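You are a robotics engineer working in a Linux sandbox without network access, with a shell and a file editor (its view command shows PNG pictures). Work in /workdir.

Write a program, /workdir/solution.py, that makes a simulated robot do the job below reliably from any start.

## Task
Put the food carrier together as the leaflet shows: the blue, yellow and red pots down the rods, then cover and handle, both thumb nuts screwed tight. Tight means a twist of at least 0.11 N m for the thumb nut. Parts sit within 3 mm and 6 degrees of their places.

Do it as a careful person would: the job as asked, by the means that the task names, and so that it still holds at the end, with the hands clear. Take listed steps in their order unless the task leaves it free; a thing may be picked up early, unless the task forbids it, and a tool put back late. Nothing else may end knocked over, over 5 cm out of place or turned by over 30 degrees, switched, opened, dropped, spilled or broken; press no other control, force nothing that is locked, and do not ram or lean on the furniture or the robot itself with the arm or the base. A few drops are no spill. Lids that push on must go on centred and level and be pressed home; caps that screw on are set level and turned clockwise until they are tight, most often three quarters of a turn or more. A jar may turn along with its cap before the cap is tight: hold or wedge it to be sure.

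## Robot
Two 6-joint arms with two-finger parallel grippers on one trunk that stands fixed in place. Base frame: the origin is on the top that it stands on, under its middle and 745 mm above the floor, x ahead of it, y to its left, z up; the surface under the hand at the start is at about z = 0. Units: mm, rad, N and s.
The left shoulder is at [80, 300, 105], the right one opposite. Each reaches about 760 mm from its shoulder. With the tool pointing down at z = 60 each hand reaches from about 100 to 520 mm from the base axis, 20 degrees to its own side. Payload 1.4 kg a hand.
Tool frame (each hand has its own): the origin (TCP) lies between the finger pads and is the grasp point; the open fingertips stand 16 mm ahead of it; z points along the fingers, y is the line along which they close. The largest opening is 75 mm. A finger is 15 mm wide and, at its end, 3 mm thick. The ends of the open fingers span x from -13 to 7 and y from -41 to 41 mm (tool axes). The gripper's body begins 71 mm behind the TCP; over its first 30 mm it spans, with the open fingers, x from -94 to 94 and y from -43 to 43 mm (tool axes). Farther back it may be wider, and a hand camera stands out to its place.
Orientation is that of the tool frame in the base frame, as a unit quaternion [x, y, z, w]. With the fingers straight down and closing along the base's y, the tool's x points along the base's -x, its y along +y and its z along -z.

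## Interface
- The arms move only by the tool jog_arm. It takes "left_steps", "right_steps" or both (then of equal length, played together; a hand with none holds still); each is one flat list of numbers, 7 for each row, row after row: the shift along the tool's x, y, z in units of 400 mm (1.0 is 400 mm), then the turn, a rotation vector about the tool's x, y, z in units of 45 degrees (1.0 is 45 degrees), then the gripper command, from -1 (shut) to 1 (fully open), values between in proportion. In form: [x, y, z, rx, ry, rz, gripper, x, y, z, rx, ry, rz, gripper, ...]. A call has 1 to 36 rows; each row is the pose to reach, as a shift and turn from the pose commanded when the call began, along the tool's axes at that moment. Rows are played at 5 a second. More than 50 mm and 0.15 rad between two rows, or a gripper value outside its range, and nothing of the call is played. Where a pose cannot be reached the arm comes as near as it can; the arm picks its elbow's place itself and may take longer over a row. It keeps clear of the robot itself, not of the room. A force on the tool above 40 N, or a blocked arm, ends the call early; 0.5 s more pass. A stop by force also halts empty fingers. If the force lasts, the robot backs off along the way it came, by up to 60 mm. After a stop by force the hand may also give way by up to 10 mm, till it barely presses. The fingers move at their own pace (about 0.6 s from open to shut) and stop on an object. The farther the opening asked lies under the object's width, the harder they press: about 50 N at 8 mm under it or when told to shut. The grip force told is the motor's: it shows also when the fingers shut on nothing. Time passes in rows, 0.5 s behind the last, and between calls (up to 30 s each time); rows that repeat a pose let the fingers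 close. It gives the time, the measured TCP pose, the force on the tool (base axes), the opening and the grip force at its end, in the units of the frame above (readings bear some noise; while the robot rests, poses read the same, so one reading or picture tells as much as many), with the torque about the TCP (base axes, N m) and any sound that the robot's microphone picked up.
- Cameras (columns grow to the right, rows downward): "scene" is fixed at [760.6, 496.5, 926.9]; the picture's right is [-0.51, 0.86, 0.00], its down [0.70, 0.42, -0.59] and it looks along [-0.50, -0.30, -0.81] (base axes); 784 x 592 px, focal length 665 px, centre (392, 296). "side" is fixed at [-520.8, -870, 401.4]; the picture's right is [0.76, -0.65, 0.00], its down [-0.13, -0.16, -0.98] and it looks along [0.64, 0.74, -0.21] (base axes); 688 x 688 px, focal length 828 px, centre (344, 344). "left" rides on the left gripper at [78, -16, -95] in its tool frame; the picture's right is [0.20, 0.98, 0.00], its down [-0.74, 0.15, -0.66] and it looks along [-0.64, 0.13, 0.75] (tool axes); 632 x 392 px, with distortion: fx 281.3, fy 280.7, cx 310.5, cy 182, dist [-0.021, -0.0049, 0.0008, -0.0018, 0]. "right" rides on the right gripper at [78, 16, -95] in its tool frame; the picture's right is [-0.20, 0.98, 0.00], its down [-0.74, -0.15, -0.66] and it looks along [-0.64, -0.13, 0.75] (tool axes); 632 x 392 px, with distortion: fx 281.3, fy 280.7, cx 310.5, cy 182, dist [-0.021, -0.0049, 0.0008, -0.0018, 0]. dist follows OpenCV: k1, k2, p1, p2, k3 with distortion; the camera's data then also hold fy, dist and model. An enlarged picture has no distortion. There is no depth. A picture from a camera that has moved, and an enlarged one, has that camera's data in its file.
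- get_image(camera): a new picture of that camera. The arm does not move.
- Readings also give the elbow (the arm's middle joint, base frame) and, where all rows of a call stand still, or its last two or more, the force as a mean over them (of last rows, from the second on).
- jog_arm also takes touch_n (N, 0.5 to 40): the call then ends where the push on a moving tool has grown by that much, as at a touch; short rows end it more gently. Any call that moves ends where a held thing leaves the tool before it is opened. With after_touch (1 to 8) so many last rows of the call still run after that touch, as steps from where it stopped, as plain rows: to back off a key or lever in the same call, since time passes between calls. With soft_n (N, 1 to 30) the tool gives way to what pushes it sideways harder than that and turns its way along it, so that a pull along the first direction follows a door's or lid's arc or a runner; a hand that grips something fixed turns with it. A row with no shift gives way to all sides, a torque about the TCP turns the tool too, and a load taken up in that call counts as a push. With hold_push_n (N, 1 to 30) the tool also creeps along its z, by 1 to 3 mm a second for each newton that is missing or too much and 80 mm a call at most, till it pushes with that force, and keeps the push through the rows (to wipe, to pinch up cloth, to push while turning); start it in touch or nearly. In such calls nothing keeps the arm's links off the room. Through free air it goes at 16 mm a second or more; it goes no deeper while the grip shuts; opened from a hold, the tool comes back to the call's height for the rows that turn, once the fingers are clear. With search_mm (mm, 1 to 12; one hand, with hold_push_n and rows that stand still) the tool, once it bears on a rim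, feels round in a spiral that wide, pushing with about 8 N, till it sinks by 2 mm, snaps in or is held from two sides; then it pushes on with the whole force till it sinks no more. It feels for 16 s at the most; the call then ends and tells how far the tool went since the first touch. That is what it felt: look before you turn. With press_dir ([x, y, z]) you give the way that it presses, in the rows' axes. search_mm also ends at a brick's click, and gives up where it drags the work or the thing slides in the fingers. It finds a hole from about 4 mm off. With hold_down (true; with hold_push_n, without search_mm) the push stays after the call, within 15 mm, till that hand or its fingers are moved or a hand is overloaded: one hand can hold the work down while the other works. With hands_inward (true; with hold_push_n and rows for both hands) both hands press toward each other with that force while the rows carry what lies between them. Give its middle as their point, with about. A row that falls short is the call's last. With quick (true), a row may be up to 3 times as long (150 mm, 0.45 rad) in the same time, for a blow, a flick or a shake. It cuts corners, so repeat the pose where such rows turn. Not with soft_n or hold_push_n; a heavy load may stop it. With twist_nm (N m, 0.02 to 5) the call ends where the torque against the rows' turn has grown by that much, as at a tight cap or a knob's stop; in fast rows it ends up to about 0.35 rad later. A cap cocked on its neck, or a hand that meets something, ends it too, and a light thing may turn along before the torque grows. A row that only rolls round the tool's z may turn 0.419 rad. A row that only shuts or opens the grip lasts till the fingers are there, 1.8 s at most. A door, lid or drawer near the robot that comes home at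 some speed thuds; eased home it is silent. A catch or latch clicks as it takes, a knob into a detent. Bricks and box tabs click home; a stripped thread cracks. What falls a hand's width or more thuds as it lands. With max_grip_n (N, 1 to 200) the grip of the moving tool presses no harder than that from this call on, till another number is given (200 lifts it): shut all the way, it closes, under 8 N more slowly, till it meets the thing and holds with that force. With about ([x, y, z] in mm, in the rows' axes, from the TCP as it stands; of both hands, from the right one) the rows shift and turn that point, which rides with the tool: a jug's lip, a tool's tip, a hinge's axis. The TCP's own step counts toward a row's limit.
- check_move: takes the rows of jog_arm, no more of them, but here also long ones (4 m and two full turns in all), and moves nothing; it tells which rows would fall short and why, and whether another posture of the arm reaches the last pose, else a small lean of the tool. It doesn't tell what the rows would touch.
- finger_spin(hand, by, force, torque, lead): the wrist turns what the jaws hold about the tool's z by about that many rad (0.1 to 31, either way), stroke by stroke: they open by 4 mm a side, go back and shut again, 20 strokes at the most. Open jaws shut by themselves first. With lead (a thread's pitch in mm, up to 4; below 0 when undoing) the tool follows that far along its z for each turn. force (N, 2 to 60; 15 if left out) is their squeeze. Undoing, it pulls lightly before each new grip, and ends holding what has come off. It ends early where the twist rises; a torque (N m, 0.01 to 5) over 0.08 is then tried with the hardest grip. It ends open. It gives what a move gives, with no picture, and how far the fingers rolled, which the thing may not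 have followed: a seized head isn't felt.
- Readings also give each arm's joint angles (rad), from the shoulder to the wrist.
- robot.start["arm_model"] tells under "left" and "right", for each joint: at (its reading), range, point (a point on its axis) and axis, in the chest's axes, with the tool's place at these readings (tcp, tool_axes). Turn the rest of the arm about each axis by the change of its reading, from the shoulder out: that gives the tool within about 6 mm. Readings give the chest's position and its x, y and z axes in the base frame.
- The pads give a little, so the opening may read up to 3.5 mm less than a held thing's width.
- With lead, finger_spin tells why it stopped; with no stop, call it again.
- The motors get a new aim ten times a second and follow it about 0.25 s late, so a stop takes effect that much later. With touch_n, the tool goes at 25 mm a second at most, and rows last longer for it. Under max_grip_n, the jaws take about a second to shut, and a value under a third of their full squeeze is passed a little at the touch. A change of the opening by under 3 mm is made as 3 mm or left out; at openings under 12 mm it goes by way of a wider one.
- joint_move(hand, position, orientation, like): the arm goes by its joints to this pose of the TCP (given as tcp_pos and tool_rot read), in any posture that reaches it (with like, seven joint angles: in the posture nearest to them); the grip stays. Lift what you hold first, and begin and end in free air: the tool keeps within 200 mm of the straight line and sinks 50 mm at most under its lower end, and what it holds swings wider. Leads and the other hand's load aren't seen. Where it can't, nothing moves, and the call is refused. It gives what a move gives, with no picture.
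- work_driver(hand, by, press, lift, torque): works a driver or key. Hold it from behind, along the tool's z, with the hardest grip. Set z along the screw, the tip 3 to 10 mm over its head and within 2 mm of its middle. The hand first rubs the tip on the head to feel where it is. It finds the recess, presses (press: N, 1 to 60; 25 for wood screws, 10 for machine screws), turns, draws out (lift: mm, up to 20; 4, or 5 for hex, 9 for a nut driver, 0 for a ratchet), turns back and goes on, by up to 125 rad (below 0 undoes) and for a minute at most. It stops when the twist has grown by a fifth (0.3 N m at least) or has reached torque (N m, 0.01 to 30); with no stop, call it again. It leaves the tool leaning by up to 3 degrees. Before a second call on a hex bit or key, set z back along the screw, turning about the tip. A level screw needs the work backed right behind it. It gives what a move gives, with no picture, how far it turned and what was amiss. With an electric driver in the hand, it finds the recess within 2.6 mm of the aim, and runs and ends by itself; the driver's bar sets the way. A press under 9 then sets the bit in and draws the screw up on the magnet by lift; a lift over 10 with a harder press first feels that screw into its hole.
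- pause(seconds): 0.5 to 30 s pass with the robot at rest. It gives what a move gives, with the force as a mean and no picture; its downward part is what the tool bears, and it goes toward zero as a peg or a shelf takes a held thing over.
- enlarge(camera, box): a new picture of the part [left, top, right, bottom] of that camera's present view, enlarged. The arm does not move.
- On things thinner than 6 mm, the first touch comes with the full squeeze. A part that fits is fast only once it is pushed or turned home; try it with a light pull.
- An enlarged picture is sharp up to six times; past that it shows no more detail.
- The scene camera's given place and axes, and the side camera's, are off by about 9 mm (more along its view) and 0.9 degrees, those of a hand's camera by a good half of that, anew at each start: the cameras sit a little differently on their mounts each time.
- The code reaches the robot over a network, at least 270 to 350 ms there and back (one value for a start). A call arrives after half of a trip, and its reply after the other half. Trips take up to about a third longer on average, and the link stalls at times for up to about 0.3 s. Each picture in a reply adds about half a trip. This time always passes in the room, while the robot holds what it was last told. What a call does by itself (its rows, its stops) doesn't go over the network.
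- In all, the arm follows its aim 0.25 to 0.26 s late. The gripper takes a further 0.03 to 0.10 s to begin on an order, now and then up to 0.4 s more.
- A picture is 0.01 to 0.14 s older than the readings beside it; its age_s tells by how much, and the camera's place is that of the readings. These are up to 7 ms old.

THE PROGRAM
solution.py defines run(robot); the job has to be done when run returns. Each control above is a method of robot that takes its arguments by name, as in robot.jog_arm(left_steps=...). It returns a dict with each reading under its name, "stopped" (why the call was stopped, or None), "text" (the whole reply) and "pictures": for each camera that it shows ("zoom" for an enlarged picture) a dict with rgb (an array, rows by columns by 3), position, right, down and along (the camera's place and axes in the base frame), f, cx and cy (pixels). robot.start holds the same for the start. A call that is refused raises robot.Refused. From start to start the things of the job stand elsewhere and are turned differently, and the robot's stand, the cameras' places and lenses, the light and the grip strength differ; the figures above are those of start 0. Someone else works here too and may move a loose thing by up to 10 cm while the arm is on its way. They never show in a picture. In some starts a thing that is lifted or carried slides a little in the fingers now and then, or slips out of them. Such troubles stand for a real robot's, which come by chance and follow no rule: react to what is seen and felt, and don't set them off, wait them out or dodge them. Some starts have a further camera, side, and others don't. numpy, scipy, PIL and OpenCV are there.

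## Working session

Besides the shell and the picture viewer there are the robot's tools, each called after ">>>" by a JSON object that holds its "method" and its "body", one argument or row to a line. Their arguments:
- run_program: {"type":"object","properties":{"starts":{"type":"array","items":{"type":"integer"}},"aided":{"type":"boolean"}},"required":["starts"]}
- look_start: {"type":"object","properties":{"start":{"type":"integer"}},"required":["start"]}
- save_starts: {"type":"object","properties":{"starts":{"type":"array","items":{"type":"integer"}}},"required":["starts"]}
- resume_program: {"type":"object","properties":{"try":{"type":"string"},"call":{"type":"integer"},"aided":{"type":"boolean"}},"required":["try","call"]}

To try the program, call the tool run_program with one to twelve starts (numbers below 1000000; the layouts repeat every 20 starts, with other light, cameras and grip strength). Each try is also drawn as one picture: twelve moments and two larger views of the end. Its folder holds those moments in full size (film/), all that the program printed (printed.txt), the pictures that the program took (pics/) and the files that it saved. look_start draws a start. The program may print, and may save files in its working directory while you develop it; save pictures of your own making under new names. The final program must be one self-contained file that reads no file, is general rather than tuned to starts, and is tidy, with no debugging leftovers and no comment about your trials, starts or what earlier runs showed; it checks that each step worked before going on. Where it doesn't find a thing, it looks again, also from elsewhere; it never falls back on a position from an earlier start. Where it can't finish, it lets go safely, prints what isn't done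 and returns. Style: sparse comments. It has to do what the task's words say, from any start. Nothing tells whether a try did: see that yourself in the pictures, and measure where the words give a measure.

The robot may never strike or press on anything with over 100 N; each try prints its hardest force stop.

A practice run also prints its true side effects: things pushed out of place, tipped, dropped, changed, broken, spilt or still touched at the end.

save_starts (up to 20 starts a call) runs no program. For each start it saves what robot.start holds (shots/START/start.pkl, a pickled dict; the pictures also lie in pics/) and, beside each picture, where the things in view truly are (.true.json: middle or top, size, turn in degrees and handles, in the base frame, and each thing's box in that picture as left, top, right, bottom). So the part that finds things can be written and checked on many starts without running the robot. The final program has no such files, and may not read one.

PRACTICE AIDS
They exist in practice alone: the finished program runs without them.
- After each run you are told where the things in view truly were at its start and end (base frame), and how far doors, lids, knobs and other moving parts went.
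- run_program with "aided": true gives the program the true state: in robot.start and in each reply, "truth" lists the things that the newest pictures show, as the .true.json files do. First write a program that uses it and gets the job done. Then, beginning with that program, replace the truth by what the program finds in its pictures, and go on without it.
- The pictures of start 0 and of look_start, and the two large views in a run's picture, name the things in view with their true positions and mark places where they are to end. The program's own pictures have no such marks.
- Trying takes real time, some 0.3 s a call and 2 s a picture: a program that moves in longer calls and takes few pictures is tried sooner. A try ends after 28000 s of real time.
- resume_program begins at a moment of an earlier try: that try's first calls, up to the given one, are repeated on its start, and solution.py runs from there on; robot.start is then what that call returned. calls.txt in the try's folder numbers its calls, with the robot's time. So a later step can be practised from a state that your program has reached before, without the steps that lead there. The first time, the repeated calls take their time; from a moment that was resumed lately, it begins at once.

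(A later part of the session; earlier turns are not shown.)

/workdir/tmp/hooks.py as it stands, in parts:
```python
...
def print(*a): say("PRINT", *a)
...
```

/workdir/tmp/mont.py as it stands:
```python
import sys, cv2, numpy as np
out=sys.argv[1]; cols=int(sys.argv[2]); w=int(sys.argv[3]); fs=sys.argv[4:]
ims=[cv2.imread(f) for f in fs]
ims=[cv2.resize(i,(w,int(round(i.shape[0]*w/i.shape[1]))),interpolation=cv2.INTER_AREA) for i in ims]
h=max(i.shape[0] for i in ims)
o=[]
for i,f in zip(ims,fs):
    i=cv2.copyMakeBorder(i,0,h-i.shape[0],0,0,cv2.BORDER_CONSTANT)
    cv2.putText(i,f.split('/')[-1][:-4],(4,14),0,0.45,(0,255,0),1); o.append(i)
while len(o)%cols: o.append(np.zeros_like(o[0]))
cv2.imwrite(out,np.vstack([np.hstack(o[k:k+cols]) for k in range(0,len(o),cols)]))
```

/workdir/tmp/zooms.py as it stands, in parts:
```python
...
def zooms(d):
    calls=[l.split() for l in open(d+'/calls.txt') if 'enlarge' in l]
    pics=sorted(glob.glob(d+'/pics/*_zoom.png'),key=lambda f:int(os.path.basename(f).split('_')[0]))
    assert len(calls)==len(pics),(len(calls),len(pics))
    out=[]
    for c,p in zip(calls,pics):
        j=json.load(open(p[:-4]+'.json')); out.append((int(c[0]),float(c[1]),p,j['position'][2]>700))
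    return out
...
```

```bash
cd /workdir && cat src/f_find.py
```

```text
# ----------------------------------------------------------- finding things

def tint_of(trace):
    """A measure of the hue of a pot's wall, highest for blue and lowest for red; NaN if the wall does not show well."""
    wall = np.array(drum(0, 60.3, 16, 25, 72))
    rays = at(inv(trace.T), trace.view.T[:3, 3]) - wall
    facing = (rays[:, :2] * wall[:, :2]).sum(1) / 60.3 / np.linalg.norm(rays, axis=1)
    r, g, b = colour(trace, wall[facing > max(0.28, 0.75 * facing.max())])
    return math.nan if r < 2 else (g - b) / (r - b) if b < 0.62 * r else 1 + b / r


def plausible(trace):
    """Whether a fit is fair and the colours inside it agree with its shape."""
    if trace.quality() < 0.52 or trace.share < 0.45 or not trace.whole():
        return False
    if trace.shape is COVER:
        return colour(trace, drum(0, 12.2, 19, 24)).sum() < 0.6 * colour(trace, drum(0, 35, 9.5, 9.5)).sum()
    if trace.shape is NUT:
        faces = colour(trace, drum(0, 10, 4.5, 16.3, 16)), colour(trace, drum(0, 13.2, 9, 12, 24))
        blue = [b / r for r, _, b in faces if r > 1]
        return bool(blue) and max(blue) < 0.82 and min(blue) < 0.38
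    return True


def rest_of(shape, T):
    """Which of its rests a shape is nearest to."""
    return int(np.argmin([abs(tilt_of(T) - tilt_of(rest)) for rest, _ in shape.rests]))


def lying(part, T, doubt=60.0):
    """Starts a part's estimate afresh: at rest on a top, within doubt of T."""
    rise, tilt = (4.0, 0.07 if part.end else 0.12) if part.fallen else (1.0 if part.seat else 0.3, 0.002)
    part.restart(None, T, spread(doubt, rise, tilt, 0 if part.shape is NUT and abs(T[2, 2]) > 0.7 else 0.55))


def matches(cell, view, camera, part, middle, extent, count, *guesses):
    """The plausible fits of a missing part in a view, in any rest that it may have, best first."""
    traces, before = [], part.local
    floor = cell.floor_at(middle) if part.fallen else part.floor
    for rest, yaws in part.shape.rests[:None if part.fallen else 1]:
        guesses += tuple(candidates(view, part.shape, rest, yaws, np.r_[middle, floor], extent, count))
    for T in guesses:
        lying(part, T)
        cov = cell.belief.relate(part, camera)[2]
        traces.append(respun(fit(view, part.shape, T, T, cov, 8.0 if part.fallen and not part.end else 4.0), T, cov))
        traces[-1].start = T
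    lying(part, before)
    # An upturned nut shows nearly all the edges of an upright one, but not the other way round.
    return sorted(filter(plausible, traces), key=lambda trace: -trace.quality() - 0.07 * (trace.T[2, 2] < -0.7))


def discover(cell, arm, missing, middle, extent):
    """Searches one camera's picture of a region for missing parts; returns spots that need a closer look."""
    corners = np.array(brick(*[(c - e - 60, c, c + e + 60) for c, e in zip(middle, extent)], (0, 60)))
    view = cell.picture(arm, corners if max(extent) < 300 else None)
    if view is None:
        return []
    for part in cell.parts:
        if arm and part.known and part.shape is POT and not part.parent and norm(part.T[:2, 3] - middle) < 200:
            cell.sight(view, arm, part)
    camera, leads = cell.aim(view, arm, ()), []
    finds = [trace for probe in {p.shape: p for p in missing if not p.known}.values()
             for trace in matches(cell, view, camera, probe, middle, extent, 8)]
    for find in sorted(finds, key=lambda trace: -trace.quality()):
        wanted = [p for p in missing if not p.known and p.shape is find.shape]
        T = slid_to(camera.T @ inv(view.T) @ find.T, camera.T[:3, 3], find.start[2, 3])
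        inside = placed(T, find.shape.posts) * [1, 1, 0, 0]
        if not wanted or post_distance(inside[:1] if wanted[0].fallen else inside, cell.posts()) < 0:
            continue
        close = cell.picture(arm, around(at(T, find.shape.rows[::3, :3]), 14))
        if close is None:
            continue
        cell.aim(close, arm, ())
        centre = at(T, find.shape.rows[:, :3].mean(0))[:2]
        level = pose(T[:3, 3], rz(drift(T, find.start)[5]) @ find.start[:3, :3])
        for trace in matches(cell, close, camera, wanted[0], centre, (35, 35), 2, level)[:1]:
            if trace.quality() < 0.66 or trace.surprise > 7:
                leads.append(centre)
                continue
            tint = tint_of(trace) if trace.shape is POT else math.nan
            part = min(wanted, key=lambda p: abs(p.tint - tint))
            lying(part, trace.start)
            cell.belief.update(part, camera, trace)
            part.known, part.tint = True, tint if math.isnan(part.tint) else part.tint
    return leads[:2]


def go_and_see(cell, middle, extent):
    """Takes the nearer free hand to where its camera overlooks a region; returns that arm or None."""
    points = at(pose([*middle, 20]), 0.7 * np.array(brick(*[(-e, 0, e) for e in extent], (0, 20))))
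    for arm in cell.by_nearness(middle[1]):
        q = None if arm.load else cell.vantage(arm, points, 170 + extent[0], 1.0, cell.screens((), []), beside=[])
        if q is not None:
            cell.park(cell.other(arm))
            cell.travel(arm, q)
            cell.look_at_fingers(arm)
            return arm
    return None


def survey(cell, wanted):
    """Looks for missing parts, first near their last places, with the scene camera and then with the hands."""
    near, leads = wanted[0].T[:2, 3], []
    for spot, region in [(near, (near, (150, 150)))] * (len(wanted) == 1) + [((360, y), TABLE) for y in (-250, 100, 430)]:
        for arm in cell.arms.values():
            cell.park(arm, spot)
        leads += [p for p in discover(cell, None, wanted, *region) if all(norm(p - q) > 30 for q in leads)]
        if all(p.known for p in wanted):
            return
    patches = [near] + sorted((np.array([x, y]) for x in (400, 220) for y in range(-480, 641, 160)), key=lambda p: norm(p - near))
    while leads or patches:
        middle, extent = (leads.pop(0), (60, 60)) if leads else (patches.pop(0), (130, 130))
        arm = go_and_see(cell, middle, extent)
        if arm:
            leads += discover(cell, arm, wanted, middle, extent) * (extent[0] > 60)
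        if all(p.known for p in wanted):
            return
    raise Trouble("cannot find the " + ", ".join(p.name for p in wanted if not p.known))


def find_trays(cell):
    """Takes for trays the best outlines that have parts on them and none across their rims."""
    view = cell.picture(None)
    cell.aim(view, None, ())
    loose = [p for p in cell.parts if p is not cell.frame]
    cov = spread(30, 6, 0.015, 0.1)
    traces = [fit(view, TRAY, T, T, cov, 8.0) for T in candidates(view, TRAY, *TRAY.rests[0], np.r_[TABLE[0], 0], TABLE[1], 24)]
    for trace in sorted(traces, key=lambda t: -t.quality()):
        T = slid_to(trace.T, view.T[:3, 3], 0.0)
        out = [rim_distance(T, placed(p.T, p.shape.posts)) for p in loose]
        held = [p for p, d in zip(loose, out) if d.max() < 12]
        if trace.quality() > 0.5 and held and all(d.max() < 12 or d.min() > 60 for d in out):
            cell.trays_seen.append(inv(view.T) @ T)
            loose = [p for p in loose if p not in held]


def name_pots(cell):
    """Orders the pots by colour, looking at their walls from close by till blue, yellow and red are clear."""
    for pot in sorted(cell.pots, key=lambda p: not math.isnan(p.tint)) * 3:
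        red, yellow, blue = np.sort([p.tint for p in cell.pots])
        if red + 0.15 < yellow < 1.1 and blue > 1.4:
            break
        arm = cell.by_nearness(pot.T[1, 3])[0]
        inspect(cell, arm, pot)
        trace = cell.sight(cell.picture(arm, cell.outline([pot], 10)), arm, pot)
        pot.tint = tint_of(trace) if trace else math.nan
    else:
        raise Trouble("the pots cannot be told apart")
    cell.pots.sort(key=lambda p: -p.tint)
    for k, (pot, name) in enumerate(zip(cell.pots, ("blue pot", "yellow pot", "red pot"))):
        pot.name, pot.seat = name, 6.0 + 40 * k


def take_stock(cell):
    """Finds everything and notes how far the room is free."""
    for arm in cell.arms.values():
        arm.play(arm.pace([arm.q, arm.q + [0, -0.25, 0, 0.1, 0, 0]], 20.0))
    cell.far_edge = max(arm.T[0, 3] for arm in cell.arms.values()) + 80
    survey(cell, cell.parts)
    x, y = np.max([np.abs(p.T[:2, 3]) + p.shape.posts[0, 3] for p in cell.parts], 0)
    cell.far_edge, cell.side_edge = x + 30, max(y + 85, cell.side_edge)
    for arm in cell.arms.values():
        cell.park(arm)
    find_trays(cell)
    name_pots(cell)


def look_from_near(cell, arm, part):
    """Takes an arm to where its camera has a part in view; False if there is no such place."""
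    cell.park(cell.other(arm))
    points = at(part.T, part.shape.rows[::6, :3])
    points = points[points[:, 2] >= np.percentile(points[:, 2], 20)]
    q = cell.vantage(arm, points, 330 if part.shape is FRAME else 230, 0.9, cell.screens([part], [cell.other(arm)]))
    if q is not None:
        cell.travel(arm, q)
        cell.look_at_fingers(arm)
    return q is not None


def inspect(cell, arm, part):
    """Looks at a loose part from close by, searching for it anew if it has gone."""
    for _ in range(3):
        if not part.known:
            survey(cell, [part])
        if not look_from_near(cell, arm, part):
            break
        if not part.fallen and cell.look(arm, [part], NUDGED):
            return
        part.known, before = False, part.T
        discover(cell, arm, [part], before[:2, 3], (120, 120))
        if part.known and gap(part.T, before)[0] < 40:
            cell.look(None, [part])
            return
        part.fallen |= not part.known and part is not cell.frame
    raise Trouble(f"cannot get a close look at the {part.name}")


def find_carrier(cell):
    """Finds the frame again together with what sits on it."""
    for arm in cell.arms.values():
        cell.park(arm)
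    frame, before = cell.frame, cell.frame.T
    riders = [p for p in cell.parts if p.known and frame in (p, p.parent)]
    frame.shape = joined(cell.stack)
    for part in riders:
        part.known = False
    try:
        survey(cell, [frame])
    finally:
        frame.shape = FRAME
        if not frame.known:
            frame.restart(None, before, NUDGED + spread(0, 0.3, 0.002, 0))
        for part in riders:
            part.known = True
    frame.local = frame.local @ pose(R=rz(math.pi * round(wrap(yaw_of(before) - yaw_of(frame.T)) / math.pi)))
    frame.loosen(TOUCHED)
```

```bash
cd /workdir && cat src/g_hold.py; head -5 runs/042_start303/calls.txt | cut -c1-250; grep -n "left the tool" runs/042_start303/calls.txt | cut -c1-200
```

```text
# ------------------------------------------------------- taking and placing

# For each kind of part: finger opening to take it, width when held, height of the mouths of its holes.
OPENING = {POT: 26.0, COVER: 46.0, HANDLE: 36.0, NUT: 42.0}
WIDTH = {POT: 4.3, COVER: 22.8, HANDLE: 16.6, NUT: 24.3}
MOUTH = {POT: 27.3, COVER: 6.1, HANDLE: 0.0, NUT: 0.0}
HOVER = ROD_TOP + 18
RODS = -1


def holding(point, R, depth, aside=0.0):
    """The tool pose with axes R whose pads meet at a point that lies depth ahead of the TCP."""
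    return pose(np.array(point) - R @ [aside, 0, depth], R)


def nut_grasp(heading, pitch):
    return holding([0, 0, 11], tool_axes(heading, pitch), 16 - (9 - 8 * math.sin(pitch)) / math.cos(pitch))


def grasps(shape, rest):
    """Tool poses in the frame of a part that lies in one of its rests, each with how much it is liked."""
    if shape is POT:
        return [(holding(rz(spot) @ [59, 0, 31], tool_axes(spot + turn_by, pitch), 8),
                 -0.25 * abs(math.cos(spot)) - 0.3 * abs(pitch - 0.4))
                for spot in degrees(50, 131, 10) for turn_by in (math.pi / 2, -math.pi / 2) for pitch in degrees(10, 46, 5)]
    if shape is COVER:
        return [(holding([0, 0, 23], tool_axes(heading, pitch), 7), -0.3 * pitch)
                for heading in degrees(0, 180, 10) for pitch in degrees(10, 41, 5)]
    if shape is HANDLE and rest == 0:
        return [(holding([0, 0, 45.2], tool_axes(0, pitch, lean), 3), -0.3 * math.hypot(pitch - 0.2, lean))
                for pitch in degrees(-10, 41, 5) for lean in degrees(-40, 41, 5)]
    if shape is HANDLE:
        return [(holding([0, 0, 45.2], tool_axes(0, pitch, lean), 11), -0.3 * abs(pitch - 0.2))
                for pitch in degrees(0, 31, 5) for lean in np.r_[degrees(65, 91, 5), -degrees(65, 91, 5)]]
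    if rest == 0:
        return [(nut_grasp(0, pitch), -0.2 * pitch) for pitch in degrees(15, 46, 5)]
    if rest == 1:
        by_faces = [(holding([0, 0, 8], rx(k * math.pi / 2) @ ry(math.pi / 2 - 0.45), 11), -0.1) for k in (1, -1)]
        return by_faces + [(holding([0, 0, 10.5], tool_axes(0, pitch), 11), -0.05 * abs(pitch - 0.8))
                           for pitch in degrees(-135, 136, 5)]
    return [(holding([0, 0, 10.5], tool_axes(0, math.pi + pitch), 12.5, 0.8 + 5 * math.sin(pitch)), 0.0)
            for pitch in degrees(-35, 46, 5)]


def spins(shape):
    """The turns about its axis that leave a shape the same."""
    return degrees(0, 360, 15 if shape is NUT else 180)


def backed(T, distance):
    return T @ pose([0, 0, -distance])


def leant(shape, rest, lean):
    """A rest tipped by an angle, with the shape's lowest point at the same height."""
    T = turned(rest, [0, lean, 0], at(rest, shape.balls[:, :3].mean(0)))
    before, after = (at(each, shape.rows[:, :3])[:, 2].min() for each in (rest, T))
    return shifted(T, (before - after) * UP)


def on_rods(cell, part, z, spin):
    return cell.frame.T @ pose([part.end * PITCH, 0, z], rz(spin))


def rating(arm, poses, room):
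    """How comfortably an arm passes through some tool poses."""
    postures = []
    for T in poses:
        postures.append(arm.solve(T))
        if slack(postures[-1]) < 0.07 or postures[-1][2] > 2.35:
            return -math.inf
    clear, stretch = min(map(room, postures)), 1.1 - min(q[2] for q in postures)
    return min(*map(slack, postures), 0.3) + 0.04 * min(clear - 10, 0) - 0.2 * max(stretch, 0) if clear > 1 else -math.inf


class Planner:
    """Grasps and ways for one part. A goal is RODS, or the number of a rest in which to put it on a free spot."""

    def __init__(self, cell, part, askew=False):
        self.cell, self.part = cell, part
        self.leans = (0.3, -0.3, 0.6, -0.6) if askew else (0, 0.2, -0.2) if part.shape is NUT and part.fallen else (0,)
        self.rooms, self.rated = {}, {}

    def room(self, arm, opening):
        if (arm, opening) not in self.rooms:
            self.rooms[arm, opening] = self.cell.gauge(arm, opening, but=[self.part], beside=[])
        return self.rooms[arm, opening]

    def spots(self, rest):
        """Level poses at a few free spots for the part in a rest, as near as may be to where both hands reach."""
        cell, margin = self.cell, 55 if self.part.shape is NUT else 32
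        posts, trays, balls = cell.posts([self.part]), cell.trays, placed(rest, self.part.shape.balls)

        def free(T):
            there = placed(T, balls)
            return (post_distance(there * [1, 1, 0, 1], posts) > margin
                    and all((np.abs(rim_distance(tray, there)) > there[:, 3] + 32).all() for tray in trays))

        grid = [np.array([x, y, 0.0]) for x in range(200, 421, 20) for y in range(-300, 501, 20)]
        spots = []
        for p in sorted(grid, key=lambda p: norm(p - [260, 0, 0])):
            if len(spots) < 4 and all(norm(p - spot[0][:3, 3]) > 80 for spot in spots):
                poses = list(filter(free, (pose(p + cell.floor_at(p) * UP, rz(yaw)) for yaw in degrees(0, 360, 15))))
                spots += [poses] * (len(poses) >= 8)
        return spots

    def all_ways(self, goal):
        """Each way as poses of the part from above to its place, with how much it is liked."""
        cell, part = self.cell, self.part
        if goal == RODS:
            return [([on_rods(cell, part, z, spin) for z in np.linspace(HOVER, part.seat, 4)], 0.0) for spin in spins(part.shape)]
        rest = part.shape.rests[goal][0]
        tipped = {lean: leant(part.shape, rest, lean) for lean in self.leans}
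        return [([shifted(T, z * UP) @ tipped[lean] for z in (50, 0)], -0.5 * abs(lean) - 0.03 * k)
                for k, spot in enumerate(self.spots(rest)) for T in spot for lean in tipped]

    def ways(self, arm, G, goal):
        """The ways to a goal that an arm can go with a grasp, with their ratings, best first."""
        key = arm, goal, G.tobytes()
        if key not in self.rated:
            room = self.room(arm, WIDTH[self.part.shape] + 11)
            if goal not in self.rated:
                self.rated[goal] = self.all_ways(goal)
            rated = [(liking + rating(arm, [T @ G for T in way], room), way) for way, liking in self.rated[goal]]
            self.rated[key] = sorted((option for option in rated if option[0] > -math.inf), key=lambda option: -option[0])
        return self.rated[key]

    def step(self, T, arms, goals):
        """The first goal that the part can be taken to from T, with the best arm, spin and grasp; None if there is none."""
        shape, rest = self.part.shape, rest_of(self.part.shape, T)
        picks = []
        for arm, spin, (G, liking) in itertools.product(arms, spins(shape), grasps(shape, rest)):
            tool = T @ pose(R=rz(spin)) @ G
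            if tool[2, 2] < -0.5 and (shape is not NUT or abs(tool[2, 1]) < 0.15 + 0.5 * (rest != 1)):
                score = liking + rating(arm, (shifted(tool, 60 * UP), backed(tool, 60), tool), self.room(arm, OPENING[shape]))
                if score > -math.inf:
                    picks.append((score, arm, spin, G))
        picks.sort(key=lambda pick: -pick[0])
        for goal in goals:
            best = (-math.inf, None)
            for score, arm, spin, G in picks:
                if score + 0.3 > best[0] and self.ways(arm, G, goal):
                    best = max(best, (score + self.ways(arm, G, goal)[0][0], (goal, arm, spin, G)), key=lambda option: option[0])
            if best[1]:
                return best[1]
        return None


def holds(arm, part):
    by_faces = part.shape is NUT and abs(arm.T[:3, 1] @ part.T[:3, 2]) > 0.7
    return abs(arm.opening - (15.0 if by_faces else WIDTH[part.shape])) < 2.8


def check_hold(cell, arm):
    """Measures how the part lies in the hand; False if it cannot be seen there."""
    return any(cell.look(arm, [arm.load], slop, margin) for slop, margin in ((arm.slip(), 8), (6 * arm.slip(), 25)))


def take(cell, arm, part, spin, G, undo=0.0):
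    """Grasps a part, turns it anticlockwise by undo if it has to come off a thread, and lifts it."""
    part.local = planned = part.T @ pose(R=rz(spin))
    cell.travel(arm, arm.solve(backed(planned @ G, 60)), OPENING[part.shape])
    for distance in (25, 0, None):
        unseen = not cell.look(arm, [part], NUDGED)
        if unseen and distance is not None and not undo or gap(part.T, planned)[0] > 15:
            raise Trouble("it is no longer where it was")
        if distance is not None:
            arm.glide(backed(part.T @ G, distance), 12.0)
    arm.settle(part.T @ G, 1.6)
    arm.set_grip(0.0)
    if not holds(arm, part):
        raise Trouble("the fingers did not close on it")
    part.attach(arm)
    arm.load = part
    sideways = both(arm.T) @ np.diag(np.square([0.5, 2, 0.5, 0.02, 0.02, 0.02])) @ both(arm.T).T
    part.loosen(sideways + (0 if part.shape is NUT else 0.3 * arm.slip()))
    if undo:
        arm.glide(turned(arm.T, undo * UP, part.T[:3, 3]), 6.0, free=False)
    arm.glide(shifted(arm.T, 30 * UP), 10.0)
    if not holds(arm, part) or not check_hold(cell, arm):
        raise Trouble("it did not come up with the hand")


def release(arm, parent, rise):
    part, arm.load = arm.load, None
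    part.attach(parent)
    part.loosen(SLID)
    arm.glide(shifted(arm.T, rise * UP), 15.0, grip=WIDTH[part.shape] + 11)


def set_down(cell, arm, goals):
    """Puts the held part on a free spot, if possible so that it can be taken further from there."""
    part, G = arm.load, inv(arm.load.local)
    cell.park(cell.other(arm))
    for askew in (False, True):
        planner = Planner(cell, part, askew)
        options = [(goal, way) for goal in goals for _, way in planner.ways(arm, G, goal)[:12]]
        if options:
            break
        part.fallen = True
    else:
        raise Trouble(f"there is nowhere to put the {part.name}")

    def landing(goal, way):
        rest = part.shape.rests[goal][0]
        heading = way[1] @ inv(rest)
        return pose([*heading[:2, 3], cell.floor_at(heading[:3, 3])], rz(yaw_of(heading))) @ rest

    goal, way = next((o for o in options if planner.step(landing(*o), cell.arms.values(), range(RODS, o[0]))), options[0])
    cell.travel(arm, arm.solve(way[0] @ G))
    check_hold(cell, arm)
    arm.glide(shifted(way[1], 10 * UP) @ inv(part.local), 10.0)
    arm.glide(shifted(way[1], -2.5 * UP) @ inv(part.local), 3.0, free=False)
    release(arm, None, 50)
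    part.floor = cell.floor_at(part.T[:3, 3])
    lying(part, landing(goal, way), 6.0)


def fetch(cell, part):
    """Picks a part up so that it can go on the rods; one that lies badly for that is first set down another way."""
    for _ in range(5):
        if not part.known:
            survey(cell, [part])
        goals = range(RODS, len(part.shape.rests))
        step = Planner(cell, part).step(part.T, cell.arms.values(), goals)
        arm = step[1] if step else cell.by_nearness(part.T[1, 3])[0]
        inspect(cell, arm, part)
        step = Planner(cell, part).step(part.T, [arm], goals)
        if not step:
            continue
        take(cell, arm, part, *step[2:])
        if step[0] == RODS:
            return
        set_down(cell, arm, goals[1:])
    raise Trouble("there is no way to hold it")
1 2.5 s jog_arm
2 5.2 s jog_arm
3 8.7 s jog_arm
4 12.2 s jog_arm
5 12.6 s enlarge
```

```bash
cd /workdir && cat runs/042_start303/printed.txt; awk 'NR>=395 && NR<=700' runs/042_start303/calls.txt | awk '{printf "%s:%s:%s ", $1, $2, substr($4,1,3)} END{print ""}'; ls runs/042_start303/pics | sed -n '1,12p'; cat tmp/zooms.py
```

```text
cover: it is no longer where it was
handle: the left arm was stopped in row 8 (left hand): the held thing left the tool; the commanded pose is now the measured one
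handle: cannot get a close look at the handle
handle: it has not come to rest in its place
handle: cannot find the handle
handle: cannot find the handle
handle: cannot find the handle
handle: cannot find the handle
handle: cannot find the handle
handle: cannot find the handle
Not done: the handle is not in its place. Not on the rods: handle, first thumb nut, second thumb nut. The nuts may not be tight.
395:748.9:enl 396:750.0:enl 397:753.3:jog 398:753.7:enl 399:754.2:enl 400:755.8:enl 401:762.8:jog 402:763.2:enl 403:763.7:enl 404:765.2:enl 405:766.2:enl 406:772.5:jog 407:772.9:enl 408:775.7:jog 409:776.2:enl 410:778.7:jog 411:779.1:enl 412:780.9:jog 413:782.4:jog 414:784.9:jog 415:785.3:enl 416:786.5:enl 417:792.7:jog 418:793.4:enl 419:794.1:enl 420:796.9:jog 421:797.2:enl 422:797.9:enl 423:800.5:jog 424:800.9:enl 425:801.5:enl 426:804.0:jog 427:804.4:enl 428:805.1:enl 429:807.5:jog 430:807.8:enl 431:808.4:enl 432:810.4:jog 433:810.8:enl 434:811.4:enl 435:814.2:jog 436:814.5:enl 437:815.1:enl 438:818.2:jog 439:820.9:jog 440:821.2:enl 441:822.9:enl 442:825.2:pau 443:832.8:jog 444:836.2:jog 445:836.5:enl 446:837.1:enl 447:838.4:enl 448:842.3:jog 449:842.6:enl 450:846.9:jog 451:847.3:enl 452:850.4:enl 453:856.3:jog 454:856.6:enl 455:859.9:enl 456:864.4:jog 457:864.7:enl 458:865.2:enl 459:869.3:jog 460:869.7:enl 461:870.4:enl 462:874.9:jog 463:875.3:enl 464:875.8:enl 465:877.5:enl 466:878.5:enl 467:879.6:enl 468:880.7:enl 469:881.7:enl 470:882.8:enl 471:883.9:enl 472:885.1:enl 473:890.0:jog 474:890.4:enl 475:891.0:enl 476:898.7:jog 477:899.1:enl 478:899.7:enl 479:907.5:jog 480:914.5:jog 481:914.9:enl 482:915.5:enl 483:917.2:enl 484:925.2:jog 485:930.6:jog 486:931.0:enl 487:931.5:enl 488:938.9:jog 489:939.2:enl 490:939.9:enl 491:941.4:enl 492:942.4:enl 493:947.2:jog 494:947.6:enl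 495:948.1:enl 496:954.5:jog 497:958.2:jog 498:958.5:enl 499:959.1:enl 500:960.8:enl 501:961.9:enl 502:966.6:jog 503:971.9:jog 504:972.3:enl 505:972.8:enl 506:979.6:jog 507:984.6:jog 508:985.0:enl 509:985.5:enl 510:992.0:jog 511:996.3:jog 512:996.6:enl 513:997.2:enl 514:998.9:enl 515:1000.0:enl 516:1005.2:jog 517:1008.7:jog 518:1009.1:enl 519:1009.6:enl 520:1011.3:enl 521:1012.4:enl 522:1013.5:enl 523:1014.5:enl 524:1015.6:enl 525:1020.2:jog 526:1020.5:enl 527:1021.0:enl 528:1022.5:enl 529:1023.5:enl 530:1028.1:jog 531:1032.6:jog 532:1033.0:enl 533:1033.5:enl 534:1035.2:enl 535:1036.3:enl 536:1037.4:enl 537:1041.5:jog 538:1041.8:enl 539:1042.3:enl 540:1043.8:enl 541:1044.9:enl 542:1054.4:jog 543:1057.3:jog 544:1057.6:enl 545:1058.2:enl 546:1059.8:enl 547:1060.9:enl 548:1061.9:enl 549:1069.3:jog 550:1072.8:jog 551:1073.1:enl 552:1073.6:enl 553:1075.2:enl 554:1079.2:jog 555:1079.6:enl 556:1080.2:enl 557:1085.2:jog 558:1085.6:enl 559:1086.2:enl 560:1087.9:enl 561:1090.4:pau 562:1094.7:jog 563:1098.2:jog 564:1098.7:enl 565:1099.2:enl 566:1100.4:enl 567:1104.5:jog 568:1104.8:enl 569:1109.2:jog 570:1109.6:enl 571:1112.6:enl 572:1118.5:jog 573:1118.9:enl 574:1125.6:jog 575:1125.9:enl 576:1126.4:enl 577:1130.3:jog 578:1130.7:enl 579:1131.2:enl 580:1136.3:jog 581:1136.6:enl 582:1137.1:enl 583:1138.9:enl 584:1140.0:enl 585:1141.1:enl 586:1142.2:enl 587:1146.3:jog 588:1146.7:enl 589:1147.2:enl 590:1155.0:jog 591:1155.3:enl 592:1155.9:enl 593:1161.8:jog 594:1162.2:enl 595:1162.7:enl 596:1169.9:jog 597:1176.1:jog 598:1176.4:enl 599:1177.0:enl 600:1184.5:jog 601:1191.0:jog 602:1191.3:enl 603:1191.8:enl 604:1199.7:jog 605:1200.0:enl 606:1200.6:enl 607:1205.7:jog 608:1209.6:jog 609:1210.0:enl 610:1210.5:enl 611:1212.2:enl 612:1217.0:jog 613:1220.5:jog 614:1221.0:enl 615:1221.5:enl 616:1226.6:jog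 617:1231.7:jog 618:1232.1:enl 619:1232.6:enl 620:1239.2:jog 621:1243.3:jog 622:1243.7:enl 623:1244.3:enl 624:1245.9:enl 625:1247.0:enl 626:1248.0:enl 627:1249.0:enl 628:1254.6:jog 629:1255.0:enl 630:1255.6:enl 631:1259.6:jog 632:1259.9:enl 633:1260.4:enl 634:1265.6:jog 635:1268.4:jog 636:1268.8:enl 637:1269.3:enl 638:1271.1:enl 639:1272.1:enl 640:1273.1:enl 641:1277.2:jog 642:1282.1:jog 643:1282.5:enl 644:1283.0:enl 645:1284.6:enl 646:1285.6:enl 647:1294.7:jog 648:1296.6:jog 649:1296.9:enl 650:1297.5:enl 651:1299.1:enl 652:1300.1:enl 653:1307.0:jog 654:1310.6:jog 655:1311.0:enl 656:1311.5:enl 657:1312.8:enl 658:1314.0:enl 659:1317.9:jog 660:1318.2:enl 661:1318.8:enl 662:1320.5:enl 663:1324.7:jog 664:1325.1:enl 665:1325.6:enl 666:1327.3:enl 667:1328.5:enl 668:1329.6:enl 669:1336.1:jog 670:1336.5:enl 671:1337.1:enl 672:1338.8:enl 673:1340.1:enl 674:1341.2:enl 675:1342.3:enl 676:1343.4:enl 677:1344.6:enl 678:1348.2:jog 679:1348.5:enl 680:1349.2:enl 681:1353.8:jog 682:1354.2:enl 683:1354.8:enl 684:1357.8:pau 685:1363.4:jog 686:1367.0:jog 687:1367.4:enl 688:1367.9:enl 689:1369.0:enl 690:1373.0:jog 691:1373.4:enl 692:1377.6:jog 693:1377.9:enl 694:1380.9:enl 695:1386.4:jog 696:1386.8:enl 697:1389.7:enl 698:1394.0:jog 699:1394.5:enl 700:1395.0:enl 
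000_left.json
000_left.png
000_right.json
000_right.png
000_scene.json
000_scene.png
000_side.json
000_side.png
007_zoom.json
007_zoom.png
008_zoom.json
008_zoom.png
import sys,glob,json,os
def zooms(d):
    calls=[l.split() for l in open(d+'/calls.txt') if 'enlarge' in l]
    pics=sorted(glob.glob(d+'/pics/*_zoom.png'),key=lambda f:int(os.path.basename(f).split('_')[0]))
    assert len(calls)==len(pics),(len(calls),len(pics))
    out=[]
    for c,p in zip(calls,pics):
        j=json.load(open(p[:-4]+'.json')); out.append((int(c[0]),float(c[1]),p,j['position'][2]>700))
    return out
if __name__=='__main__':
    z=zooms(sys.argv[1]); want=list(map(int,sys.argv[2:]))
    print(' '.join(min((x for x in z if x[3]==(w>0)),key=lambda x:abs(x[0]-abs(w)))[2] for w in want))
```

```bash
cd /workdir && cat src/e_cell.py
```

```text
# ---------------------------------------------------- seeing and travelling

DOWN = np.diag([-1.0, 1.0, -1.0])
TRUNK = np.array([[0, 0, 900, 60.0], [60, 300, 170, 60], [60, -300, 170, 60]])
PARKED = np.array([[0.25, -0.5, 1.75, 1.2, 0, 0], [0.25, -0.5, 2.2, 0.7, 0, 0], [-0.2, -0.5, 1.75, 1.2, 0, 0]])

# How far things may move unseen.
NUDGED = spread(8, 0, 0, 0.08)
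TOUCHED = spread(0.6, 0, 0, 0.008)
SLID = spread(3, 3, 0.06, 0.06)
SPUN = spread(1.2, 1.2, 0.01, 0.1)
SEATED = spread(0.5, 0.4, 0.003, 0.007)
SWUNG = spread(1.5, 2.5, 0.04, 0.03)


def tool_axes(heading, pitch, lean=0.0):
    """Fingers down, then pitched toward a heading and leant about it."""
    return rz(heading) @ rx(lean) @ ry(-pitch) @ DOWN


def around(points, margin):
    return np.vstack([points + margin * d for d in np.vstack([np.eye(3), -np.eye(3)])])


def slid_to(T, eye, z):
    """A pose moved along the line of sight to a height."""
    ray = T[:3, 3] - eye
    return shifted(T, ray * (z - T[2, 3]) / ray[2])


def rim_distance(tray, points):
    """How far points lie outside the crest of a tray's rim."""
    return (np.abs((points[..., :2] - tray[:2, 3]) @ tray[:2, :2]) - TRAY_HALF + 4).max(-1)


def post_distance(balls, posts):
    out = np.hypot(*(balls[:, None, :2] - posts[:, :2]).T).T - posts[:, 3]
    above = balls[:, 2:3] - posts[:, 2]
    distance = np.where((out > 0) & (above > 0), np.hypot(out, above), np.maximum(out, above))
    return (distance - balls[:, 3:]).min()


class Cell:
    """The robot, the parts and what is believed about them."""

    def __init__(self, robot):
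        self.robot, self.belief = robot, Belief()
        self.random = np.random.default_rng(0)
        self.arms = {hand: Arm(robot, self.belief, hand) for hand in SIDE}
        self.lens = Lens(robot.start["pictures"]["scene"])
        slop = both(self.lens.T) @ spread(5, 9, 0.01, 0.01) @ both(self.lens.T).T
        self.scene = Node(self.belief, None, self.lens.T, slop)
        self.frame = Part(self.belief, "frame", FRAME, 0.0, 0.0)
        self.pots = [Part(self.belief, "pot", POT, 2.5, 6.0) for _ in range(3)]
        self.cover = Part(self.belief, "cover", COVER, 1.5, 123.6)
        self.handle = Part(self.belief, "handle", HANDLE, 1.0, 137.4)
        self.nuts = [Part(self.belief, which + " thumb nut", NUT, 0.4, 146.7, end)
                     for which, end in (("first", 1), ("second", -1))]
        self.parts = [self.frame, *self.pots, self.cover, self.handle, *self.nuts]
        self.stack = [self.frame]
        self.far_edge, self.side_edge = math.inf, 590.0
        self.trays_seen = []

    @property
    def trays(self):
        """The trays' poses. They are kept as the scene camera saw them, so they improve along with its own."""
        seen = [slid_to(self.scene.T @ T, self.scene.T[:3, 3], 0.0) for T in self.trays_seen]
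        return [pose(T[:3, 3], rz(yaw_of(T))) for T in seen]

    def floor_at(self, point):
        return TRAY_FLOOR * any(rim_distance(tray, point) < 0 for tray in self.trays)

    def other(self, arm):
        return self.arms[OTHER[arm.hand]]

    def by_nearness(self, y):
        return sorted(self.arms.values(), key=lambda arm: abs(arm.seat[1, 3] - y))

    def eye(self, arm):
        """The camera node and lens of an arm, or of the scene camera for None."""
        camera, lens = (arm.camera, arm.lens) if arm else (self.scene, self.lens)
        lens.T = camera.T
        return camera, lens

    def picture(self, arm, points=None):
        """A view, enlarged around the points if any are given; None if they are out of sight."""
        lens = self.eye(arm)[1]
        low, high = np.zeros(2), lens.size.astype(float)
        if points is not None:
            uv, depth = lens.project(points)
            uv = np.clip(uv[depth > 20], 0, lens.size)
            if not len(uv) or np.ptp(uv, axis=0).min() < 4:
                return None
            half = lens.size * np.clip(((np.ptp(uv, axis=0) + 12) / lens.size).max(), 1 / 6, 1) / 2
            middle = np.clip((uv.min(0) + uv.max(0)) / 2, half, lens.size - half)
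            low, high = middle - half, middle + half
        box = [int(round(x)) for x in (*low, *high)]
        pic = self.robot.enlarge(camera=arm.hand if arm else "scene", box=box)["pictures"]["zoom"]
        if arm:
            arm.follow(inverse(arm.hand, camera_pose(pic) @ inv(arm.mount)))
        return View(pic)

    def screens(self, but=(), arms=None):
        """The solids of the arms and of all parts but some."""
        blocks = [b for p in self.parts if p.known and p not in but for b in p.shape.blocks(p.T)]
        return blocks + [b for a in (self.arms.values() if arms is None else arms) for b in a.blocks(a.q, a.opening)]

    def aim(self, view, arm, but):
        camera = self.eye(arm)[0]
        view.T, view.blocks = camera.T, self.screens(but)
        view.blocks = [(T, planes) for T, planes in view.blocks
                       if (planes[:, :3] @ at(inv(T), view.T[:3, 3]) + planes[:, 3]).max() > 0]
        return camera

    def sight(self, view, arm, part, slop=None):
        """Fits a part in a view and takes that in; slop is how far it may have moved. Returns a good trace or None."""
        if view is None:
            return None
        camera = self.aim(view, arm, [part])
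        T, _, cov = self.belief.relate(part, camera)
        trace = lock(view, part.shape, T, cov)
        if trace.share < 0.25 and not (part is self.frame and trace.weight.sum() > 15):
            return None
        if slop is not None and trace.share > 0.4 and (trace.quality() < 0.68 or trace.surprise > 4):
            moved = lock(view, part.shape, T, cov + slop)
            if moved.quality() > max(0.66, trace.quality() + (0.04 if trace.surprise < 4 else -0.01)):
                (self.frame if part.parent is self.frame else part).loosen(slop)
                for mover in {arm} ^ {part.parent}:
                    if isinstance(mover, Arm):
                        mover.loosen()
                trace = moved
        if trace.quality() < GOOD or trace.surprise > 6:
            return None
        self.belief.update(part, camera, trace)
        return trace

    def sight_carrier(self, view, arm):
        """Fits the upper parts of the carrier and its frame; the first that shows may have been nudged."""
        seen = False
        for part in dict.fromkeys([*self.stack[:-3:-1], self.frame]):
            may_move = not seen and (part is not self.frame or len(self.stack) == 1)
            seen |= bool(self.sight(view, arm, part, NUDGED if may_move else None))
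        return seen

    def outline(self, parts, margin):
        return around(np.vstack([at(p.T, p.shape.rows[::3, :3]) for p in parts]), margin)

    def look(self, arm, parts, slop=None, margin=8.0):
        """Takes one picture of some parts and returns those that were seen in it."""
        doubt = max(math.sqrt(np.trace(self.belief.relate(p, self.eye(arm)[0])[2][:3, :3])) for p in parts)
        view = self.picture(arm, self.outline(parts, margin + 1.5 * doubt))
        return [p for p in parts if self.sight(view, arm, p, slop)]

    def look_at_fingers(self, arm):
        """Finds where the hand's camera sits, from the fingertips in its picture."""
        shape = fingertip_shape(arm.opening)
        view = self.picture(arm, at(arm.T, brick((-15, 15), (-58, 58), (-26, 34))))
        view.T = arm.camera.T
        T, _, cov = self.belief.relate(arm, arm.camera)
        trace = lock(view, shape, T, cov)
        if trace.quality() > 0.68 and trace.surprise < 5:
            self.belief.update(arm, arm.camera, trace)
            return True
        return False

    def posts(self, but=()):
        rows = [TRUNK]
        for part in self.parts:
            if part.known and part not in but and not isinstance(part.parent, Arm):
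                if tilt_of(part.T) < 0.3:
                    rows.append(placed(part.T, part.shape.posts))
                else:
                    rows.append(placed(part.T, part.shape.balls) + np.outer(part.shape.balls[:, 3], [0, 0, 1, 0]))
        return np.vstack(rows)

    def gauge(self, arm, opening, load=None, but=(), beside=None):
        """A function of posture: the room (mm) around an arm and its load, given as (shape, pose in the tool).
        beside lists the postures of the other arm that count."""
        posts, trays, other = self.posts(but), self.trays, self.other(arm)
        neighbours = [b for q in ([other.q] if beside is None else beside) for b in other.balls(q, other.opening)]
        if other.load and beside is None:
            neighbours.append(placed(other.load.T, other.load.shape.balls))
        neighbours = np.vstack(neighbours + [[[0, 0, 1e4, 10]]])
        neighbours = neighbours[(neighbours[:, 3] > 9) | (np.arange(len(neighbours)) % 8 == 0)]
        unseen = max([p.shape.posts[:, 2].max() for p in self.parts if not p.known], default=0)
        strays = np.array([(x + r + 17, y) for x, y, _, r in self.posts() if x + r + 17 > self.far_edge]).reshape(-1, 2)

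        def room(q):
            hand, limbs = arm.balls(q, opening)
            if load:
                hand = np.vstack([hand, placed(arm.tool(q) @ load[1], load[0].balls)])
            every = np.vstack([hand, limbs])
            x, y, z, r = every.T
            apart = (cdist(every[:, :3], neighbours[:, :3]) - r[:, None] - neighbours[:, 3]).min()
            folded = (cdist(hand[:, :3], limbs[:7, :3]) - hand[:, 3:] - limbs[:7, 3]).min()
            ground = z + 2 * (r < 15)
            ground[:len(hand)] -= unseen
            for out in (rim_distance(tray, every) for tray in trays):
                ground = np.minimum(ground - TRAY_FLOOR * (out < 0), np.hypot(out, z - TRAY_RIM + 6) - 7)
            bays = strays[:, 0] - 2 * np.maximum(np.abs(y[:, None] - strays[:, 1]) - 60, 0)
            wall = bays.max(1, initial=self.far_edge) + 0.45 * z
            return min(post_distance(hand, posts), post_distance(limbs, posts[len(TRUNK):]) if len(posts) > 3 else 99,
                       (ground - r).min(), (wall - x - r).min(), (self.side_edge - np.abs(y) - r).min(),
                       apart - 45, folded - 10)
        return room

    def travel(self, arm, goal, grip=None):
        """Takes an arm and its load to a posture along a free path."""
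        if slack(goal) < 0:
            raise Trouble(f"the {arm.hand} arm cannot reach")
        load = (arm.load.shape, arm.load.local) if arm.load else None
        room, start = self.gauge(arm, grip or arm.opening, load), arm.q
        at_start, at_goal = room(start), room(goal)

        def free(corners, wanted):
            rows = np.array(arm.pace(corners, 12.0))
            need = np.minimum(wanted, np.minimum(at_start - 1 + 100 * np.abs(rows - start).max(1),
                                                 at_goal - 1 + 100 * np.abs(rows - goal).max(1)))
            return all(room(rows[k]) > need[k] for k in self.random.permutation(len(rows)))

        def detour(share, size):
            lift = size * abs(self.random.normal()) * np.array([0, -1, 0, 0.5, 0, 0])
            q = start + share * (goal - start) + lift + 0.4 * size * self.random.normal(size=6)
            return np.clip(q, JOINT_LOW + 0.06, np.minimum(JOINT_HIGH - 0.06, [9, 9, 2.25, 9, 9, 9]))

        ways = [[start, detour(self.random.uniform(0, 0.4), s), detour(self.random.uniform(0.6, 1), s), goal]
                for s in np.linspace(0.05, 0.7, 400)]
        ways.sort(key=lambda way: (np.abs(np.diff(way, axis=0)) @ [3, 3, 3, 1.5, 1.5, 1]).sum())
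        for wanted in (30.0, 15.0):
            for way in [[start, goal]] + ways:
                if free(way, wanted):
                    return arm.play(arm.pace(way, 28.0), grip=grip)
        raise Trouble(f"no free path for the {arm.hand} arm")

    def park(self, arm, spot=None):
        """Draws an arm back to where it hides little of a spot, by default the carrier's, from the scene camera."""
        spot = self.frame.T[:2, 3] if spot is None else spot
        points = at(pose([*spot, 0]), brick(*[(-90, -30, 30, 90)] * 2, (0, 60, 120)))
        rests = PARKED * [SIDE[arm.hand], 1, 1, 1, 1, 1]
        rest = rests[np.argmin([hidden(points, self.scene.T[:3, 3], arm.blocks(q, FULL_OPENING)).mean() + 0.1 * k
                                for k, q in enumerate(rests)])]
        if np.abs(arm.q - rest).max() > 0.1:
            self.travel(arm, rest)

    def vantage(self, arm, points, distance, elevation, blocks, beside=None, worth=None):
        """A posture from which the arm's camera has a clear view of the points, or None."""
        target = np.mean(points, 0)
        room = self.gauge(arm, arm.opening, beside=beside)
        ahead = math.atan2(*(target - arm.seat[:3, 3])[1::-1])
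        best, found = (-math.inf, None), 0
        for _ in range(2500):
            heading, steep = ahead + self.random.uniform(-1.4, 1.4), max(0.3, elevation + 0.25 * self.random.normal())
            far = distance * self.random.uniform(0.9, 1.4)
            R = rz(heading) @ ry(steep + math.pi / 2) @ rz(math.pi / 2 + self.random.uniform(-0.5, 0.5))
            C = pose(target - far * R[:, 2], R @ rx(-self.random.uniform(0.15, 0.3)))
            q = arm.solve(C @ inv(arm.camera.local))
            if slack(q) < 0.12 or q[2] > 2.25 or room(q) < 30:
                continue
            arm.lens.T = C
            seen = arm.lens.shows(points, 15) & ~hidden(points, C[:3, 3], blocks + arm.blocks(q, arm.opening)[:4])
            if seen.mean() < 0.35:
                continue
            score = (4 * seen.mean() - abs(steep - elevation) - far / distance - 0.15 * np.abs(q - arm.q).sum()
                     + (worth(C) if worth else 0))
            best, found = max(best, (score, q), key=lambda b: b[0]), found + 1
            if found >= 80:
                break
        return best[1]
```

```bash
cd /workdir && python3 - <<'E'
import sys; sys.path.insert(0,'tmp')
from zooms import zooms
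z=zooms('runs/042_start303')
print(' '.join(f"{c}{'S' if s else 'h'}" for c,t,p,s in z if 250<c<470))
E
grep -n pause runs/042_start303/calls.txt | tr '\n' ' '
rm -f tmp/a.png; python3 tmp/mont.py tmp/a.png 4 390 $(python3 tmp/zooms.py runs/042_start303 -405 -407 -409 -411 -415 -416 -418 419 -421 422 -427 428 -433 434 -436 437 -440 441 445 446)
```

```text
252h 254h 256h 259h 260h 263h 264h 265S 266h 268h 269S 270h 272h 273S 274h 276h 277S 278h 280h 281S 282h 284h 285S 286h 288h 289S 290h 294h 295S 296h 299h 300h 302h 304h 306h 315S 316S 318h 319h 320h 321S 323h 325h 327h 330h 333h 338h 339h 340h 343S 344S 347h 348h 349h 350h 351h 354S 355S 356S 357S 359S 360S 362S 363S 365h 366h 368h 369h 370h 373h 374h 375h 376h 380S 381S 383S 384S 386S 388h 389h 390h 391h 393h 394h 395h 396h 398h 399h 400h 402h 403h 404h 405S 407h 409h 411h 415h 416h 418h 419S 421h 422S 424h 425S 427h 428S 430h 431S 433h 434S 436h 437S 440h 441S 445h 446S 447h 449S 451S 452S 454S 455S 457h 458h 460h 461h 463h 464h 465h 466h 467h 468h 469h
222:222 394.6 s pause 311:311 551.0 s pause 377:377 704.3 s pause 442:442 825.2 s pause 561:561 1090.4 s pause 684:684 1357.8 s pause 812:812 1619.4 s pause 1068:1068 2148.2 s pause 1177:1177 2382.3 s pause 1307:1307 2641.0 s pause 
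```

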